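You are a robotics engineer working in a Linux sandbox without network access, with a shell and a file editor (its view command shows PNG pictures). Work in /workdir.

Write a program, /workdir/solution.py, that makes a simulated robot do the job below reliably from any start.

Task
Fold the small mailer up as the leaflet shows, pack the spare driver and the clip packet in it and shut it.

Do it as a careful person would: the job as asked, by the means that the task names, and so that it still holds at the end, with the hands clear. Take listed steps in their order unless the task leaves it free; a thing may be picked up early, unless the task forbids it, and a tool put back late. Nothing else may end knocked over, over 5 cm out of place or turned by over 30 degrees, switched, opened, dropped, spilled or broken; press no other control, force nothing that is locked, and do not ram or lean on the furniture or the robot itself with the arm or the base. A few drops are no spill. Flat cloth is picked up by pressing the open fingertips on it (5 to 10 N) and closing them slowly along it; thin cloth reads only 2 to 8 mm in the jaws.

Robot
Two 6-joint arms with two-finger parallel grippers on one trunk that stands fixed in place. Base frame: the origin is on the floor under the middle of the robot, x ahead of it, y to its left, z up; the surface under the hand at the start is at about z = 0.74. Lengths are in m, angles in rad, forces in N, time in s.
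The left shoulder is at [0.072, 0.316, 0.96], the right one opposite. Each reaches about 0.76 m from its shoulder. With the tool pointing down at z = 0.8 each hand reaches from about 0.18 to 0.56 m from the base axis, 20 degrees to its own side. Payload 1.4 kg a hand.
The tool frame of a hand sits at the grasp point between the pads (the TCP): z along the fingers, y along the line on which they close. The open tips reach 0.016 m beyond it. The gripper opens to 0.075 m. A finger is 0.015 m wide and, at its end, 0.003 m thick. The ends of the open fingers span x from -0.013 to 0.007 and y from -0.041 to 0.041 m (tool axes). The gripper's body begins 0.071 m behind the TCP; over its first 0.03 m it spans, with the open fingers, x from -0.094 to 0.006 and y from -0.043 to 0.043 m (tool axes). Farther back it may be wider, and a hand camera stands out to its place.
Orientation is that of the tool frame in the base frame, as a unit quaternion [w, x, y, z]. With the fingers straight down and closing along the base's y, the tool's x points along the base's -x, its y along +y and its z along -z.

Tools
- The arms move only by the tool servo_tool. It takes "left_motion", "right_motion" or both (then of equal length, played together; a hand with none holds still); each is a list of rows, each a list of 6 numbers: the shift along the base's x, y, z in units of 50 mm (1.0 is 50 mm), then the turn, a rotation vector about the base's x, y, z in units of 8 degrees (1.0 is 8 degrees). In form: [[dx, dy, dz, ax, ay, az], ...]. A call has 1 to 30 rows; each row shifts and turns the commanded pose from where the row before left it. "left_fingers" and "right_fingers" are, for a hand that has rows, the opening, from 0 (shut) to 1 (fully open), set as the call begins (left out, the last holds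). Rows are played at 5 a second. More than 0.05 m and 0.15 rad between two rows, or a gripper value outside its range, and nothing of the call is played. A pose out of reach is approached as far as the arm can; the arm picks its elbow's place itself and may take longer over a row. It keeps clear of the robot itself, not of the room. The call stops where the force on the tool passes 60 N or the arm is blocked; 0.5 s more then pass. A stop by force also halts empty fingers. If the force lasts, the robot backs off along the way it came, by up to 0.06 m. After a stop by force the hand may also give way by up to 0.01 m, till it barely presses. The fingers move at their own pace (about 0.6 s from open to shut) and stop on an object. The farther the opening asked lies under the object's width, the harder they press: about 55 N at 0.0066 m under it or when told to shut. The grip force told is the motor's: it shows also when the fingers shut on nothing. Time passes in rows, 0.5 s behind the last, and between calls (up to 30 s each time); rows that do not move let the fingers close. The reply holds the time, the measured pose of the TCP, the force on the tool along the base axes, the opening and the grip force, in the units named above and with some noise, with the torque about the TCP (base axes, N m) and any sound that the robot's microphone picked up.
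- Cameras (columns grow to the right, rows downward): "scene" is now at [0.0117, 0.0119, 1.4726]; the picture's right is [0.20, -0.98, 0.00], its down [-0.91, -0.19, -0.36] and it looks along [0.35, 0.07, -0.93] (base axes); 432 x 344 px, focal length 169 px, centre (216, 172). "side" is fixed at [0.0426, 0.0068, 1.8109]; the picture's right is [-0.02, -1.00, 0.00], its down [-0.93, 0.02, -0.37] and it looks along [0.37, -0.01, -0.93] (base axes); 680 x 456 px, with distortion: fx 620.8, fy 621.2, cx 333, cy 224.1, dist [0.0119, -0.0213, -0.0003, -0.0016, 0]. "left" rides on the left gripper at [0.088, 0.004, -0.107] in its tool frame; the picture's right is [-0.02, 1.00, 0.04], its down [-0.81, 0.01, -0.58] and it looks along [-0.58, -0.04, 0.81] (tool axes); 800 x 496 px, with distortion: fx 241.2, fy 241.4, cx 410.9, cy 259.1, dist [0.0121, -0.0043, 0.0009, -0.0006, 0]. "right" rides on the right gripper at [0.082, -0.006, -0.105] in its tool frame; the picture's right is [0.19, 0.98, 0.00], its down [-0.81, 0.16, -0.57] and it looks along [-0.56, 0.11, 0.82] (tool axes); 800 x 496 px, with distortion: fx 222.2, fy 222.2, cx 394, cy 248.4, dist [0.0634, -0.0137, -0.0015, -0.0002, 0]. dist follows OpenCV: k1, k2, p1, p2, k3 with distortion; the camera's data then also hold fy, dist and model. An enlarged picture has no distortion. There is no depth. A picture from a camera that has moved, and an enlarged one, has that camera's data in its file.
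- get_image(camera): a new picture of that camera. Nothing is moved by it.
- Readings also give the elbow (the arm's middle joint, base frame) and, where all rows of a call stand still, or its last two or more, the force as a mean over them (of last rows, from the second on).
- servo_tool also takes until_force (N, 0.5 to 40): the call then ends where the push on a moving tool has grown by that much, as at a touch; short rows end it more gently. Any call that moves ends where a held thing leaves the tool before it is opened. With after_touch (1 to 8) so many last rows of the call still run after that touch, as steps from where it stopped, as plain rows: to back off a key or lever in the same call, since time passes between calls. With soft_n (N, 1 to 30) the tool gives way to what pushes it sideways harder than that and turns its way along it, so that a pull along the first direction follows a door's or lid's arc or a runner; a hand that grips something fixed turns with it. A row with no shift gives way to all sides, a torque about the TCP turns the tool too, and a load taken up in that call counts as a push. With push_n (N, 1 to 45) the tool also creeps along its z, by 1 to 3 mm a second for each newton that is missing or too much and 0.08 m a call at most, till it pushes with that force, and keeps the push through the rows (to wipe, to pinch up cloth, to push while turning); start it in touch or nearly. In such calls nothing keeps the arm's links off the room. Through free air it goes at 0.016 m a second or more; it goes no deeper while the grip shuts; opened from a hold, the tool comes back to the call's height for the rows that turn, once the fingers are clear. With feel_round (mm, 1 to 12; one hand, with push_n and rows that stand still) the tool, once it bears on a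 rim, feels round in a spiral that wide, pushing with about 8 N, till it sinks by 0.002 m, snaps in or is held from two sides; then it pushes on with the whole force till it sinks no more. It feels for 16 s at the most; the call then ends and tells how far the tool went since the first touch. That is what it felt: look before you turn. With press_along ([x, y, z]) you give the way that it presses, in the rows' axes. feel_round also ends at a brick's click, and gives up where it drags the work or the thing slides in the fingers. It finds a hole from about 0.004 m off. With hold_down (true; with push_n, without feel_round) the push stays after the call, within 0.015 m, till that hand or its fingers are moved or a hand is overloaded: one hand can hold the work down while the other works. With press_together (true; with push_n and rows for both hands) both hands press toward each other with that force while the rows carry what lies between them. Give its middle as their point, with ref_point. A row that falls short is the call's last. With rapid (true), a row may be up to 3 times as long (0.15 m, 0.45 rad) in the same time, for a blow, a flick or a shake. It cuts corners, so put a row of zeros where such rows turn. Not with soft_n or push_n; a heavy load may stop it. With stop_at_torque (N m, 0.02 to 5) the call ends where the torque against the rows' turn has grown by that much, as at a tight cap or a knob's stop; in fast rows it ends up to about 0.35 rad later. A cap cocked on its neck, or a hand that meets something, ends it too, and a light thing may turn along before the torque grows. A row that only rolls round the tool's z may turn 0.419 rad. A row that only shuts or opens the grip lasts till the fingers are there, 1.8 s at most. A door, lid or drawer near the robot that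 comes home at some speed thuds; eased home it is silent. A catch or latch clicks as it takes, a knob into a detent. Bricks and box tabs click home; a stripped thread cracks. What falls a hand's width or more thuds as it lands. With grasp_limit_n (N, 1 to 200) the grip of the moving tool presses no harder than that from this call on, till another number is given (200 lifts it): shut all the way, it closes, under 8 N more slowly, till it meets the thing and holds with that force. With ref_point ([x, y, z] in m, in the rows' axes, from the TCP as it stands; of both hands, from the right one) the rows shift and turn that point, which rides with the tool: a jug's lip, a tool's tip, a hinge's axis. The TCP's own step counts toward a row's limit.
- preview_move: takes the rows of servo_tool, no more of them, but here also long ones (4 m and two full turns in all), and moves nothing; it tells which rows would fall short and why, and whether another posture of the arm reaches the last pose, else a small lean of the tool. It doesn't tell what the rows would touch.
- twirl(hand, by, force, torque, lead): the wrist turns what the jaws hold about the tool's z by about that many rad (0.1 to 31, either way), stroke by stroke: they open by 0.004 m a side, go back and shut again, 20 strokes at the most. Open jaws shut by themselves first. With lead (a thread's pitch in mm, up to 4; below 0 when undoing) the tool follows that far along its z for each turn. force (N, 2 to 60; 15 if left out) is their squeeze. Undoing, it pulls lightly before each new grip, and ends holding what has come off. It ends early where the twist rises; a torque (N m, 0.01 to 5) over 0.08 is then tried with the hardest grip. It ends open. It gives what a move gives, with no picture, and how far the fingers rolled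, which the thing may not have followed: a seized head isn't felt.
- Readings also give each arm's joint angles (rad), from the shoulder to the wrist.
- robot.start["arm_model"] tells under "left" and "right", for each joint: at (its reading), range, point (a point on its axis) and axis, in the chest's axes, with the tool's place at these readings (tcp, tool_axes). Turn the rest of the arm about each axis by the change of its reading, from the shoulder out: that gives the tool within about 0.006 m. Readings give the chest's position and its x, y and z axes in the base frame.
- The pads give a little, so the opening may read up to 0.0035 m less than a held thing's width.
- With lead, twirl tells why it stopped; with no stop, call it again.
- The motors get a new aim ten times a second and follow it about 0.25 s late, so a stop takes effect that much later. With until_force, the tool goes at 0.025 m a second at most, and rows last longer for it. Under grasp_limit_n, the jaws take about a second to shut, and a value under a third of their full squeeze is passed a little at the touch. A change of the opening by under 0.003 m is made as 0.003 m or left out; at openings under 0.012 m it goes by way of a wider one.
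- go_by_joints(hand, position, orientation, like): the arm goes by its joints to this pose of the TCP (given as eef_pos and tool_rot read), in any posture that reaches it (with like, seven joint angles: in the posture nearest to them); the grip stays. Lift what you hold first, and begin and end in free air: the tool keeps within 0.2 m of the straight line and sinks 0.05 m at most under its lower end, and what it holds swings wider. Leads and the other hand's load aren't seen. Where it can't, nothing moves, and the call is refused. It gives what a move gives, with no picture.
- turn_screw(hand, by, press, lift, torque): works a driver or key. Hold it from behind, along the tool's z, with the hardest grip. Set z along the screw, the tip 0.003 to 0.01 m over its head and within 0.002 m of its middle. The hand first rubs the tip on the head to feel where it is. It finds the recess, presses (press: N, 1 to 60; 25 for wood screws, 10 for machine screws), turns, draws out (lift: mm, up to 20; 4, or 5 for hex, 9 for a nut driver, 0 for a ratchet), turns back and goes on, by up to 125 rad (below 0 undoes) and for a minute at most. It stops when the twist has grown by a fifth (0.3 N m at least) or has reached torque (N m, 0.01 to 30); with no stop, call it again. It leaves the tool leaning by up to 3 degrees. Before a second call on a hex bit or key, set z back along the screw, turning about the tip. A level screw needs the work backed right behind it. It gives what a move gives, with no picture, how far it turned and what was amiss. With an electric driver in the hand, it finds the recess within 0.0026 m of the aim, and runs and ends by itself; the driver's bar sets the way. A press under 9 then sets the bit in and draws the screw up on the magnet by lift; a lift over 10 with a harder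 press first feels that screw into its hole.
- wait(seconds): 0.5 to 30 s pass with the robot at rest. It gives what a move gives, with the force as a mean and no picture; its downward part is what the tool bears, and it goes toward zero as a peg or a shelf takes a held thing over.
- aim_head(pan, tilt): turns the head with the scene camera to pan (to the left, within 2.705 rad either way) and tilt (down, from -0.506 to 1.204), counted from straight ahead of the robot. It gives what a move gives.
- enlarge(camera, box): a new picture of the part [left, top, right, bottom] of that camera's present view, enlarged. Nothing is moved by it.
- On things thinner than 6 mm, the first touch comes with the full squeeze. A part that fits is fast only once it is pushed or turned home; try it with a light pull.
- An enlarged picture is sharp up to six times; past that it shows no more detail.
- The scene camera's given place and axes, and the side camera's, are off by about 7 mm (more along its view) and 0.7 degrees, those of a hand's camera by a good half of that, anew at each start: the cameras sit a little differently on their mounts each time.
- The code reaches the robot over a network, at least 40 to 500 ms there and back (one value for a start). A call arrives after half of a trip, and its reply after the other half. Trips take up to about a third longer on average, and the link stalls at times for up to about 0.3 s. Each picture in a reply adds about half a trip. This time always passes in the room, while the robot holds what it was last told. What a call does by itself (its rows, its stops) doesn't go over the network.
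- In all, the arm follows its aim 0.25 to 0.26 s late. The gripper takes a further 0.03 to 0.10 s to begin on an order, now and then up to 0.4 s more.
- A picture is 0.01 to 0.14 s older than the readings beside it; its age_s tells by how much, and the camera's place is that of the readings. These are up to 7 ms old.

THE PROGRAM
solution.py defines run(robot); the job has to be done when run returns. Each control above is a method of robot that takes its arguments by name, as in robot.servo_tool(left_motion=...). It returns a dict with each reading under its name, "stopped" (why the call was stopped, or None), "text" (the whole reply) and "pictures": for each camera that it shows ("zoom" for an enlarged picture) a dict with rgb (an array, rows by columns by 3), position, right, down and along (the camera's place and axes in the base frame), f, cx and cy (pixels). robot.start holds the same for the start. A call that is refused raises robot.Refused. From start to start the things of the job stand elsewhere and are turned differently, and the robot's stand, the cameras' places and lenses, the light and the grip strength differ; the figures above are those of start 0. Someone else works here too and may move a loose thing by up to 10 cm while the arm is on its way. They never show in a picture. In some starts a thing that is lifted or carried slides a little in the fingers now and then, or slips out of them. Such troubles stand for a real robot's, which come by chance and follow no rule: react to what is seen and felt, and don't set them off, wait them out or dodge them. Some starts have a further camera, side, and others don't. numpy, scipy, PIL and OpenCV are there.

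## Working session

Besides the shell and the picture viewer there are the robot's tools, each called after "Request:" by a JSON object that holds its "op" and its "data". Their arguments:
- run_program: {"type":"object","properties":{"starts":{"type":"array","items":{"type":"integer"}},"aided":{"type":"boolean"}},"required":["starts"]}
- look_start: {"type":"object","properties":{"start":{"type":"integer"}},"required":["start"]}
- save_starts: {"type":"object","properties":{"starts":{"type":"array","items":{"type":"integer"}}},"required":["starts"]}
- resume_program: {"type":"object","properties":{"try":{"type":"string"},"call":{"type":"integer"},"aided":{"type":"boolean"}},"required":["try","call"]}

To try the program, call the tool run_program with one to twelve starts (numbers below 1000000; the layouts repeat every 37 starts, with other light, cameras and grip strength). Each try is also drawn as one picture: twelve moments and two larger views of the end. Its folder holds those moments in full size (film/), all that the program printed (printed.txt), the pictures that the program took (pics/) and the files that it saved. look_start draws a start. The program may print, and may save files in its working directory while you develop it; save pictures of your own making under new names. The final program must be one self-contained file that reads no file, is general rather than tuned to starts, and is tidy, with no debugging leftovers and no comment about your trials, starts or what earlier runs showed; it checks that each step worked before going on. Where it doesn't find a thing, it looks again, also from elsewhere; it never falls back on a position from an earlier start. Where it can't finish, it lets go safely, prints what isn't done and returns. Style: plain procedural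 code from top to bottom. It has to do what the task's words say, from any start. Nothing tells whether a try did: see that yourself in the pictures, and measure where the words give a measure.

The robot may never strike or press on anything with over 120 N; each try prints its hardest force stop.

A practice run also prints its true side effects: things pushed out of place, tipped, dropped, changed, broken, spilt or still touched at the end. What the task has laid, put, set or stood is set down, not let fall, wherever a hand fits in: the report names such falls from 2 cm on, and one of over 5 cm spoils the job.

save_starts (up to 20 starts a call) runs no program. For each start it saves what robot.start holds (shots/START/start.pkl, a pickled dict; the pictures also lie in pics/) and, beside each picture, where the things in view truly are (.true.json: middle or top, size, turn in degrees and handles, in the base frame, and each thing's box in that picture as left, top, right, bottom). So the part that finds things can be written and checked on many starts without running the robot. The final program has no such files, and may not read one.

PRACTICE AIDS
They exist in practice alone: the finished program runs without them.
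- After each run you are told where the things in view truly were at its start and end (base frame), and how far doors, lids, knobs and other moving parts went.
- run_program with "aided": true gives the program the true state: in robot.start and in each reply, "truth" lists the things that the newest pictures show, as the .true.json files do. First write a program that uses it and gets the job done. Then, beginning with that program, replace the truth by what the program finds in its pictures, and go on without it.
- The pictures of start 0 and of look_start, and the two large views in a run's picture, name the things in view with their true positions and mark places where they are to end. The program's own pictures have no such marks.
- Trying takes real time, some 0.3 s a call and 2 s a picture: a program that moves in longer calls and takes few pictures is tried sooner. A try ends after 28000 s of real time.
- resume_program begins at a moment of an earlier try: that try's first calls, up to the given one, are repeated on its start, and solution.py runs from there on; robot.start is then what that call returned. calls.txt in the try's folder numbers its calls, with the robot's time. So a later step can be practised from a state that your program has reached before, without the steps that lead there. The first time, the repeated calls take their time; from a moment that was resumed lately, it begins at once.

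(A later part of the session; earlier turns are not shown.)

View /workdir/v/a.png

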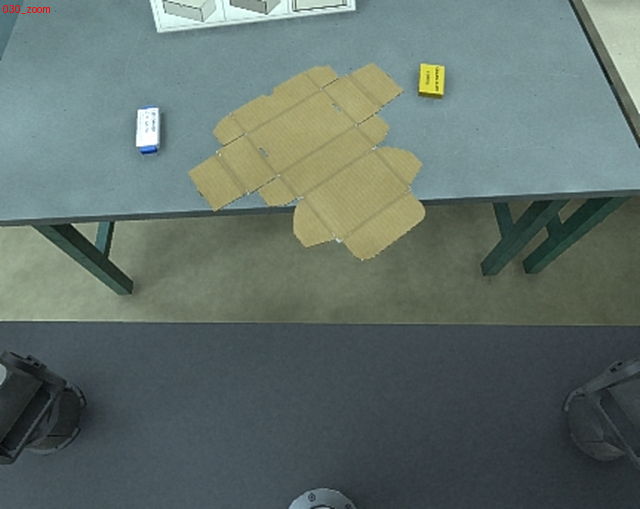

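```bash
cd /workdir; wc src/*.py; ls runs | tail -20
```

```text
  359  2065 13818 src/a_arm.py
   60   478  3419 src/b_model.py
  339  2148 15945 src/c_see.py
  261  1837 12749 src/e_items.py
    8    29   397 src/ed.py
  439  2613 18932 src/f_folds.py
    4    17   154 src/fixcol.py
  142   537  5195 src/g_main.py
   12    45   752 src/mk.py
   59   239  4060 src/t_dry.py
   15    54   885 src/t_find.py
   13    47   885 src/t_lay.py
   26    85  1234 src/t_park.py
   12    41   633 src/t_pics.py
   10    47   642 src/t_spot.py
   20    70  1172 src/t_survey.py
  126   945  7870 src/x_dev.py
   17   123   853 src/y1.py
 1922 11420 89595 total
076_start2
076_start22
076_start36
076_start7
077_start22
077_start7
078_start22
078_start25
078_start7
079_start14
079_start2
079_start36
079_start9
080_start9
081_start9
082_start9
083_start9
084_start9
085_start9
086_start9
```

```bash
cd /workdir; cat src/a_arm.py src/b_model.py
```

```text
"""Fold the small mailer, pack the spare driver and the clip packet in it, and shut it.

Lengths are in mm and forces in N. Angles are in degrees, joint angles in rad.
The mailer's frame lies in the middle of its floor, with y toward the lid and z up.
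Each fold is written for one side; with S['flip'] set it is mirrored and the hands swap roles.
"""
from itertools import product

import cv2
import numpy as np
from numpy.linalg import inv, norm
from scipy.ndimage import map_coordinates
from scipy.optimize import least_squares
from scipy.spatial.transform import Rotation

S = {}  # what is known at present: readings, calibration, the mailer's pose and its folds


# ---------------------------------------------------------------- geometry

def sin(a):
    return np.sin(np.radians(a))


def cos(a):
    return np.cos(np.radians(a))


def bearing(v):
    return np.degrees(np.arctan2(v[1], v[0]))


def pose(p, R=np.eye(3)):
    T = np.eye(4)
    T[:3, :3], T[:3, 3] = R, p
    return T


def rot(v):
    """Rotation matrix of a rotation vector in rad."""
    return cv2.Rodrigues(np.array(v, float))[0]


def rotvec(R):
    return Rotation.from_matrix(R).as_rotvec()


def frame(p=(0, 0, 0), rx=0, ry=0, rz=0):
    """Pose at p, turned by a rotation vector in degrees."""
    return pose(p, rot(np.radians([rx, ry, rz])))


def twist(x):
    return pose(x[:3], rot(x[3:]))


def apply(T, points):
    return np.asarray(points) @ T[:3, :3].T + T[:3, 3]


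# ---------------------------------------------------------------- the arms

L, R = 'left', 'right'
SIDE = {L: 1, R: -1}
OTHER = {L: R, R: L}
TIP = 17.5  # from the TCP to the fingertips
WRIST = np.array([44, 0, 166.2])  # from the wrist to the TCP, in tool axes
LIMITS = np.array([[-2.58, 2.58], [-1.53, 2.05], [0.40, 3.05], [-1.53, 1.53], [-1.53, 1.53], [-2.05, 2.05]])
STIFFNESS = np.array([80, 80, 80, 10, 10, 10.])  # N m / rad, of the motors
FLEX = np.array([.001, .001, .0018, .0055, .0055, .0055])  # rad / N m, which the motors don't read
LEAD = 130  # the farthest that a command may lie from the hand, or the arm counts as blocked
# An arm's calibration: 6 joint offsets, its mount's pose, 4 joints' sag, and its camera's pose.
CAL_MEAN = np.r_[np.zeros(12), FLEX[1:5], np.zeros(6)]
CAL_SPREAD = np.r_[[.012] * 3, [.035] * 3, [5] * 3, [.007] * 3, .001, .001, .003, .003, [4] * 3, [.006] * 3]


def chain(h, q):
    """The TCP's pose at joint angles q, with a point on each joint's axis and the axes."""
    shoulder = np.array([60, 300 * SIDE[h], 960.])
    turned = rot([0, 0, q[0]])
    out, across, up = turned.T
    forearm = q[1] + q[2] - .2402
    p1 = shoulder + 20 * out
    p2 = p1 + 264 * (np.sin(q[1]) * out + np.cos(q[1]) * up)
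    p3 = p2 + 252.3 * (np.sin(forearm) * out + np.cos(forearm) * up)
    pitched = turned @ rot([0, q[1] + q[2] + q[3], 0])
    p4 = p3 + 74 * pitched[:, 2]
    tool = pitched @ rot([q[4], 0, 0]) @ rot([0, 0, q[5]])
    return (pose(p4 + tool @ WRIST, tool), np.array([shoulder, p1, p2, p3, p4, p4]),
            np.array([up, across, across, across, pitched[:, 0], tool[:, 2]]))


def joints(h, T):
    """The joint angles that bring the TCP to T."""
    w = apply(T, -WRIST) - [60, 300 * SIDE[h], 960]
    swing = np.arctan2(w[1], w[0])
    tool = rot([0, 0, -swing]) @ T[:3, :3]
    pitch = np.arctan2(tool[0, 2], tool[2, 2]) % (2 * np.pi)
    r, z = np.hypot(w[0], w[1]) - 20 - 74 * np.sin(pitch), w[2] - 74 * np.cos(pitch)
    bend = np.arccos(np.clip((r * r + z * z - 264 ** 2 - 252.3 ** 2) / (2 * 264 * 252.3), -1, 1))
    lift = np.arctan2(r, z) - np.arctan2(252.3 * np.sin(bend), 264 + 252.3 * np.cos(bend))
    return np.array([swing, lift, bend + .2402, pitch - lift - bend - .2402,
                     -np.arcsin(np.clip(tool[1, 2], -1, 1)), np.arctan2(tool[1, 0], tool[1, 1])])


def margin(h, T):
    """How far, in rad, the joints stay from their limits at T."""
    q = joints(h, T)
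    return min((q - LIMITS[:, 0]).min(), (LIMITS[:, 1] - q).min())


def posture(h, T):
    """The joint angles at T, and the torques of the arm's own weight on the joints."""
    q = joints(h, T)
    _, P, axes = chain(h, q)
    motor = P[4] + 40 * axes[5]
    middles = np.array([(P[1] + P[2]) / 2, (P[2] + P[3]) / 2, (P[3] + P[4]) / 2, motor, .7 * motor + .3 * T[:3, 3]])
    weights = 9.8 * np.array([1.3, 1, .45, .4, .6])
    torques = np.zeros(6)
    for j in range(1, 6):
        moment = weights[j - 1:] @ (middles[j - 1:] - P[j]) / 1000
        torques[j] = moment[0] * axes[j, 1] - moment[1] * axes[j, 0]
    return q, torques


def true_pose(h, q, torques, cal):
    """Where the TCP truly is when the motors read q."""
    mount = pose([60, 300 * SIDE[h], 920])
    bent = q + cal[:6] + np.r_[0, cal[12:16], 0] * torques
    return mount @ twist(cal[6:12]) @ inv(mount) @ chain(h, bent)[0]


def reading(h):
    return pose(1000 * np.array(S['reply'][h + '_eef_pos']),
                Rotation.from_quat(np.roll(S['reply'][h + '_tool_rot'], -1)).as_matrix())


def hand_pose(h):
    """Where the TCP truly is now, with the arm bent by what it presses on."""
    q, torques = posture(h, reading(h))
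    return true_pose(h, q - FLEX * STIFFNESS * (joints(h, S['cmd'][h]) - q), torques, S['cal'][h])


# ---------------------------------------------------------------- moving
# A waypoint is a 4 x 6 array: the TCP's pose, the force to exert and the point where it acts.

def at(p, camera, lean_x=0, lean_y=0, finger=0, force=(0, 0, 0)):
    """Waypoint with a fingertip at p. The hand's camera is on the side with the given bearing, the
    wrist leans toward x and y, and finger tells how far along the tool's y that fingertip is."""
    T = frame(p, -lean_y, lean_x) @ frame(rz=camera) @ frame(rx=180) @ pose([0, -finger, -TIP])
    return np.c_[T, [*force, 0], [*p, 1]]


def loaded(way, force, point=None):
    """The same waypoint with another force."""
    return np.c_[way[:, :4], [*force, 0], way[:, 5] if point is None else [*point, 1]]


def pressed(way, force):
    return loaded(way, [0, 0, -force])


def raised(way, height):
    return pose([0, 0, height]) @ pressed(way, 0)


def drawn(way, distance):
    """The waypoint drawn back along the fingers."""
    return pose(-distance * way[:3, 2]) @ pressed(way, 0)


def mirrored(way):
    return np.diag([-1., 1, 1, 1]) @ way @ np.diag([1., -1, 1, 1, 1, 1])


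def within_limits(h, T, point):
    """The joint angles for T, or, where the joints don't allow it, for T turned a little about the point."""
    def misses(q):
        change = chain(h, q)[0] @ inv(T)
        return np.r_[apply(change, point) - point, 20 * rotvec(change[:3, :3])]

    if margin(h, T) > 0:
        return joints(h, T)
    fit = least_squares(misses, np.clip(joints(h, T), *(LIMITS + [.01, -.01]).T), bounds=LIMITS.T, max_nfev=20)
    if norm(fit.fun) > 5:
        raise InterruptedError('a pose is out of reach')
    return fit.x


def command(h, way):
    """The pose to command so that the soft arm comes to the waypoint and exerts its force."""
    T = goal = way[:, :4]
    for _ in range(3):
        q, torques = posture(h, T)
        T = chain(h, q)[0] @ inv(true_pose(h, q, torques, S['cal'][h])) @ goal
    point = apply(T @ inv(goal), way[:3, 5])
    q = within_limits(h, T, point)
    T, P, axes = chain(h, q)
    ahead = np.cross(axes, point - P) @ way[:3, 4] / 1000 * (1 / STIFFNESS + FLEX)
    lead = norm(chain(h, q + ahead)[0][:3, 3] - T[:3, 3])
    return chain(h, np.clip(q + ahead * LEAD / max(lead, LEAD), *LIMITS.T))[0]


def call(name, **args):
    reply = getattr(S['robot'], name)(**args)
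    if 'left_eef_pos' in reply:
        S['reply'] = reply
    S['clicks'] += reply['text'].count('click')
    return reply


def play(goals, step, turn_step, still, args):
    """Send the rows that lead each hand through its commanded poses. Returns why it ended early, or ''."""
    rows = {h: [] for h in goals}
    for i in range(max(map(len, goals.values()))):
        shifts = {}
        for h, poses in goals.items():
            start, end = S['cmd'][h], poses[min(i, len(poses) - 1)]
            shifts[h] = np.r_[end[:3, 3] - start[:3, 3], np.degrees(rotvec(end[:3, :3] @ start[:3, :3].T))]
            S['cmd'][h] = end
        n = 1 + int(max(max(norm(d[:3]) / step, norm(d[3:]) / turn_step) for d in shifts.values()))
        for h, d in shifts.items():
            rows[h] += [(d / n / [50, 50, 50, 8, 8, 8]).tolist()] * n
    rows = {h + '_motion': own + [[0] * 6] * still for h, own in rows.items()}
    for first in range(0, max(map(len, rows.values())), 30):
        reply = call('servo_tool', **{key: own[first:first + 30] for key, own in rows.items()}, **args)
        if reply['stopped'] or 'out of reach' in reply['text']:
            S['cmd'].update({h: reading(h) for h in (SIDE if reply['stopped'] else goals)})
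            return reply['stopped'] or 'a pose is out of reach'
    return ''


def go(paths, jaws=None, grip=None, step=30, turn_step=7, still=0):
    """Move the hands through waypoints in the base frame. jaws holds openings, grip limits their force."""
    args = {h + '_fingers': min(gap / 75, 1) for h, gap in (jaws or {}).items()}
    if grip:
        args['grasp_limit_n'] = grip
    goals = {h: [command(h, way) for way in np.reshape(path, (-1, 4, 6))] for h, path in paths.items()}
    ends = {h: [goals[h][-1] if h in goals else S['cmd'][h]] for h in SIDE}
    for _ in range(3):
        why = play(goals, step, turn_step, still, args)
        if 'left the tool' not in why:
            break
        goals = ends  # card that gives way in the jaws also ends a call, and both hands slacken
    if why:
        raise InterruptedError(why)


def who(role):
    return OTHER[role] if S['flip'] else role


def placed(path):
    """Waypoints given in the mailer's frame, in the base frame."""
    return S['box'] @ (mirrored(np.array(path)) if S['flip'] else np.array(path))


def act(role, path, jaws=None, other=None, **args):
    """Move one hand, and with other the second one too, through waypoints in the mailer's frame."""
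    h = who(role)
    paths = {h: placed(path)} if other is None else {h: placed(path), OTHER[h]: placed(other)}
    go(paths, None if jaws is None else {h: jaws}, **args)


def act_both(path, jaws=None, **args):
    """Move the two hands as mirror images of each other."""
    go({who(L): placed(path), who(R): placed(mirrored(np.array(path)))},
       None if jaws is None else {L: jaws, R: jaws}, **args)


def fingertip(role, finger=0):
    """Where a fingertip is now, in the mailer's frame."""
    return apply(inv(S['box']) @ hand_pose(who(role)), [0, -finger if S['flip'] else finger, TIP])


def shortfall(h, way):
    """By how much the fingertip has stayed short of a waypoint."""
    return way[:3, 5] - apply(hand_pose(h) @ inv(way[:, :4]), way[:3, 5])


def gap(h):
    return 1000 * S['reply'][h + '_finger_gap']


def wait(seconds):
    call('wait', seconds=seconds)


def close_jaws(h, way, grip):
    """Shut the jaws with a limited force, and wait until they have stopped."""
    for _ in range(6):
        before = gap(h)
        go({h: way}, {h: 0}, grip=grip, still=3)
        if before - gap(h) < 1:
            return


def trim(h):
    """In free air the readings show what is being commanded; keep the own count in line with them."""
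    error = inv(S['cmd'][h]) @ reading(h)
    if norm(error[:3, 3]) > 12 or norm(rotvec(error[:3, :3])) > .04:
        S['trims'][h] = 0
    S['trims'][h] = min(S['trims'][h] + 1, 8)
    S['cmd'][h] = S['cmd'][h] @ twist(np.r_[error[:3, 3], rotvec(error[:3, :3])] / S['trims'][h])


def swing_to(h, way):
    """Waypoints along a straight line to way, turning the wrist the way round that its joints allow."""
    start = hand_pose(h)
    q0, q1 = joints(h, start), joints(h, way)
    path = []
    for t in (1 / 3, 2 / 3):
        swung = chain(h, q0 * (1 - t) + q1 * t)[0]
        straight = pose(start[:3, 3] * (1 - t) + way[:3, 3] * t, swung[:3, :3])
        path.append((straight if margin(h, straight) > .05 else swung) @ inv(way[:, :4]) @ way)
    return path + [way]


def approach(role, way, jaws):
    """Bring a hand through free air to a waypoint in the mailer's frame."""
    h = who(role)
    go({h: swing_to(h, placed(way))}, {h: jaws}, step=40)


def hold_down(role, way, force, run_up=110):
    """Set a fingertip on the card and keep pressing."""
    approach(role, drawn(way, run_up), jaws=0)
    act(role, drawn(way, 7))
    act(role, [way, pressed(way, 3)], step=6)
    act(role, [pressed(way, force * k / 3) for k in (1, 2, 3)], step=15)


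def ease_off(role, way, force):
    """End what hold_down began and draw the hand back. The jaws part, lest card be caught between them."""
    act(role, [pressed(way, f) for f in (force * 2 / 3, force / 3, 3)], jaws=6, step=20)
    act(role, [pressed(way, -3), raised(drawn(way, 30), 10)], step=12)
    act(role, raised(drawn(way, 90), 10))


def stand_by(place=(330, 340, 170), camera=125):
    """Bring both hands, open, to their own sides, with their cameras toward the middle."""
    x, y, z = place
    go({h: swing_to(h, at([x, s * y, S['table'] + z], s * camera)) for h, s in SIDE.items()},
       {L: 75, R: 75}, grip=200, step=40, still=1)
    for h in SIDE:
        trim(h)


def let_go():
    """Take the force off both hands, open them, draw them back and lift them at the shoulders."""
    jaws = {h: gap(h) + 25 if gap(h) > 1 else 0 for h in SIDE}
    for (back, lift), h in product(((0, 0), (50, 0), (0, .2)), SIDE):
        T = chain(h, joints(h, hand_pose(h)) - [0, lift, 0, 0, 0, 0])[0] @ pose([0, 0, -back])
        try:
            go({h: np.c_[T, np.zeros(4), T[:, 3]]}, {h: jaws[h]}, grip=200, step=15, still=2)
        except (InterruptedError, S['robot'].Refused):
            continue
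        if lift:
            trim(h)


# ---------------------------------------------------------------- the mailer

def mailer_panels():
    """For each panel of the flat blank: its parent, a point on its crease, the direction away from the
    crease, and its corners."""
    halves = {
        'floor': (None, (0, 0), (0, 0), [(88.3, -51.5), (88.3, 51.5)]),
        'front': ('floor', (0, -51.5), (0, -1), [(84.8, -109.4), (84.8, -51)]),
        'back': ('floor', (0, 51.5), (0, 1), [(84.8, 51), (84.8, 109.4)]),
        'lid': ('back', (0, 109.4), (0, 1), [(77, 109), (77, 209)]),
        'tuck': ('lid', (0, 209), (0, 1), [(72.4, 208.5), (72.4, 242), (66, 254), (53, 260.7)])}
    sided = {
        'front ear': ('front', 84.8, [(84.3, -54.8), (132, -54.8), (132, -91), (106.8, -105.8), (84.3, -107.2)]),
        'back ear': ('back', 84.8, [(84.3, 54.8), (132, 54.8), (132, 91), (106.8, 105.8), (84.3, 107.2)]),
        'outer': ('floor', 88.3, [(87.8, -52.9), (146.4, -52.9), (146.4, 52.9), (87.8, 52.9)]),
        'top': ('outer', 146.4, [(145.4, -48.7), (154, -48.5), (154, 48.5), (145.4, 48.7)]),
        'inner': ('top', 153, [(152.5, -48.5), (208.7, -45.6), (208.7, 45.6), (152.5, 48.5)]),
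        'wing': ('lid', 77, [(76.5, 112.3), (92.6, 116.7), (110, 131.5), (125.9, 154.4), (125.9, 184.7), (76.5, 202.6)])}
    panels = {name: (parent, point, way, np.array(half + [(-x, y) for x, y in half[::-1]]))
              for name, (parent, point, way, half) in halves.items()}
    for (side, s), (name, (parent, x, corners)) in product(SIDE.items(), sided.items()):
        parent = parent if parent in halves else f'{side} {parent}'
        panels[f'{side} {name}'] = (parent, (-s * x, 0), (-s, 0), np.array(corners) * [-s, 1])
    return panels


PANELS = mailer_panels()
CARD = 1.5  # half of the card's thickness
HALF_OUTLINE = [
    (0, -98.3), (5.5, -99.8), (9.6, -103.9), (11.1, -109.4), (84.8, -109.4), (85, -107.2), (106.8, -105.8),
    (132.1, -91.2), (132.1, -58.8), (128, -54.8), (84.8, -54.8), (84.8, -51.5), (88.2, -51.5), (94, -52.9),
    (146.3, -52.9), (146.3, -48.7), (208.7, -45.6), (208.7, -10.2), (211.9, -7.8), (211.9, 7.8), (208.7, 10.2),
    (208.7, 45.6), (146.3, 48.7), (146.3, 52.9), (94, 52.9), (88.2, 51.5), (84.8, 51.5), (84.8, 54.8), (128, 54.8),
    (132.1, 58.8), (132.1, 91.2), (106.8, 105.8), (85, 107.2), (84.8, 109.4), (77, 109.4), (77, 112.3),
    (85.5, 113.6), (92.6, 116.7), (101.4, 122.8), (110, 131.5), (120, 144.6), (125.9, 154.4), (125.9, 184.7),
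    (77, 202.6), (77, 209), (72.4, 209), (72.4, 238.5), (71, 246.5), (66.2, 254), (58.7, 259.1), (50.7, 260.7)]
OUTLINE = np.array([(x, y, CARD) for x, y in HALF_OUTLINE] + [(-x, y, CARD) for x, y in HALF_OUTLINE[:0:-1]])
MIDDLE = np.array([0, 50, 0])  # of the flat blank


def panel_pose(name, folds):
    """Takes a point of a panel from its place in the flat blank to its place in the folded mailer."""
    parent, (x, y), (dx, dy), _ = PANELS[name]
    if parent is None:
        return np.eye(4)
    angle = folds.get(name, 0)
    return panel_pose(parent, folds) @ frame([x, y, 0], angle * dy, -angle * dx) @ pose([-x, -y, 0])


def on_panel(name, folds, point):
    """A point of a panel when so folded, and the direction in which a push folds it further."""
    T = panel_pose(name, folds)
    return apply(T, point), T[:3, 2]


def own(name):
    """The name of such a panel on the side that is being worked on."""
    return f'{who(L)} {name}'
```

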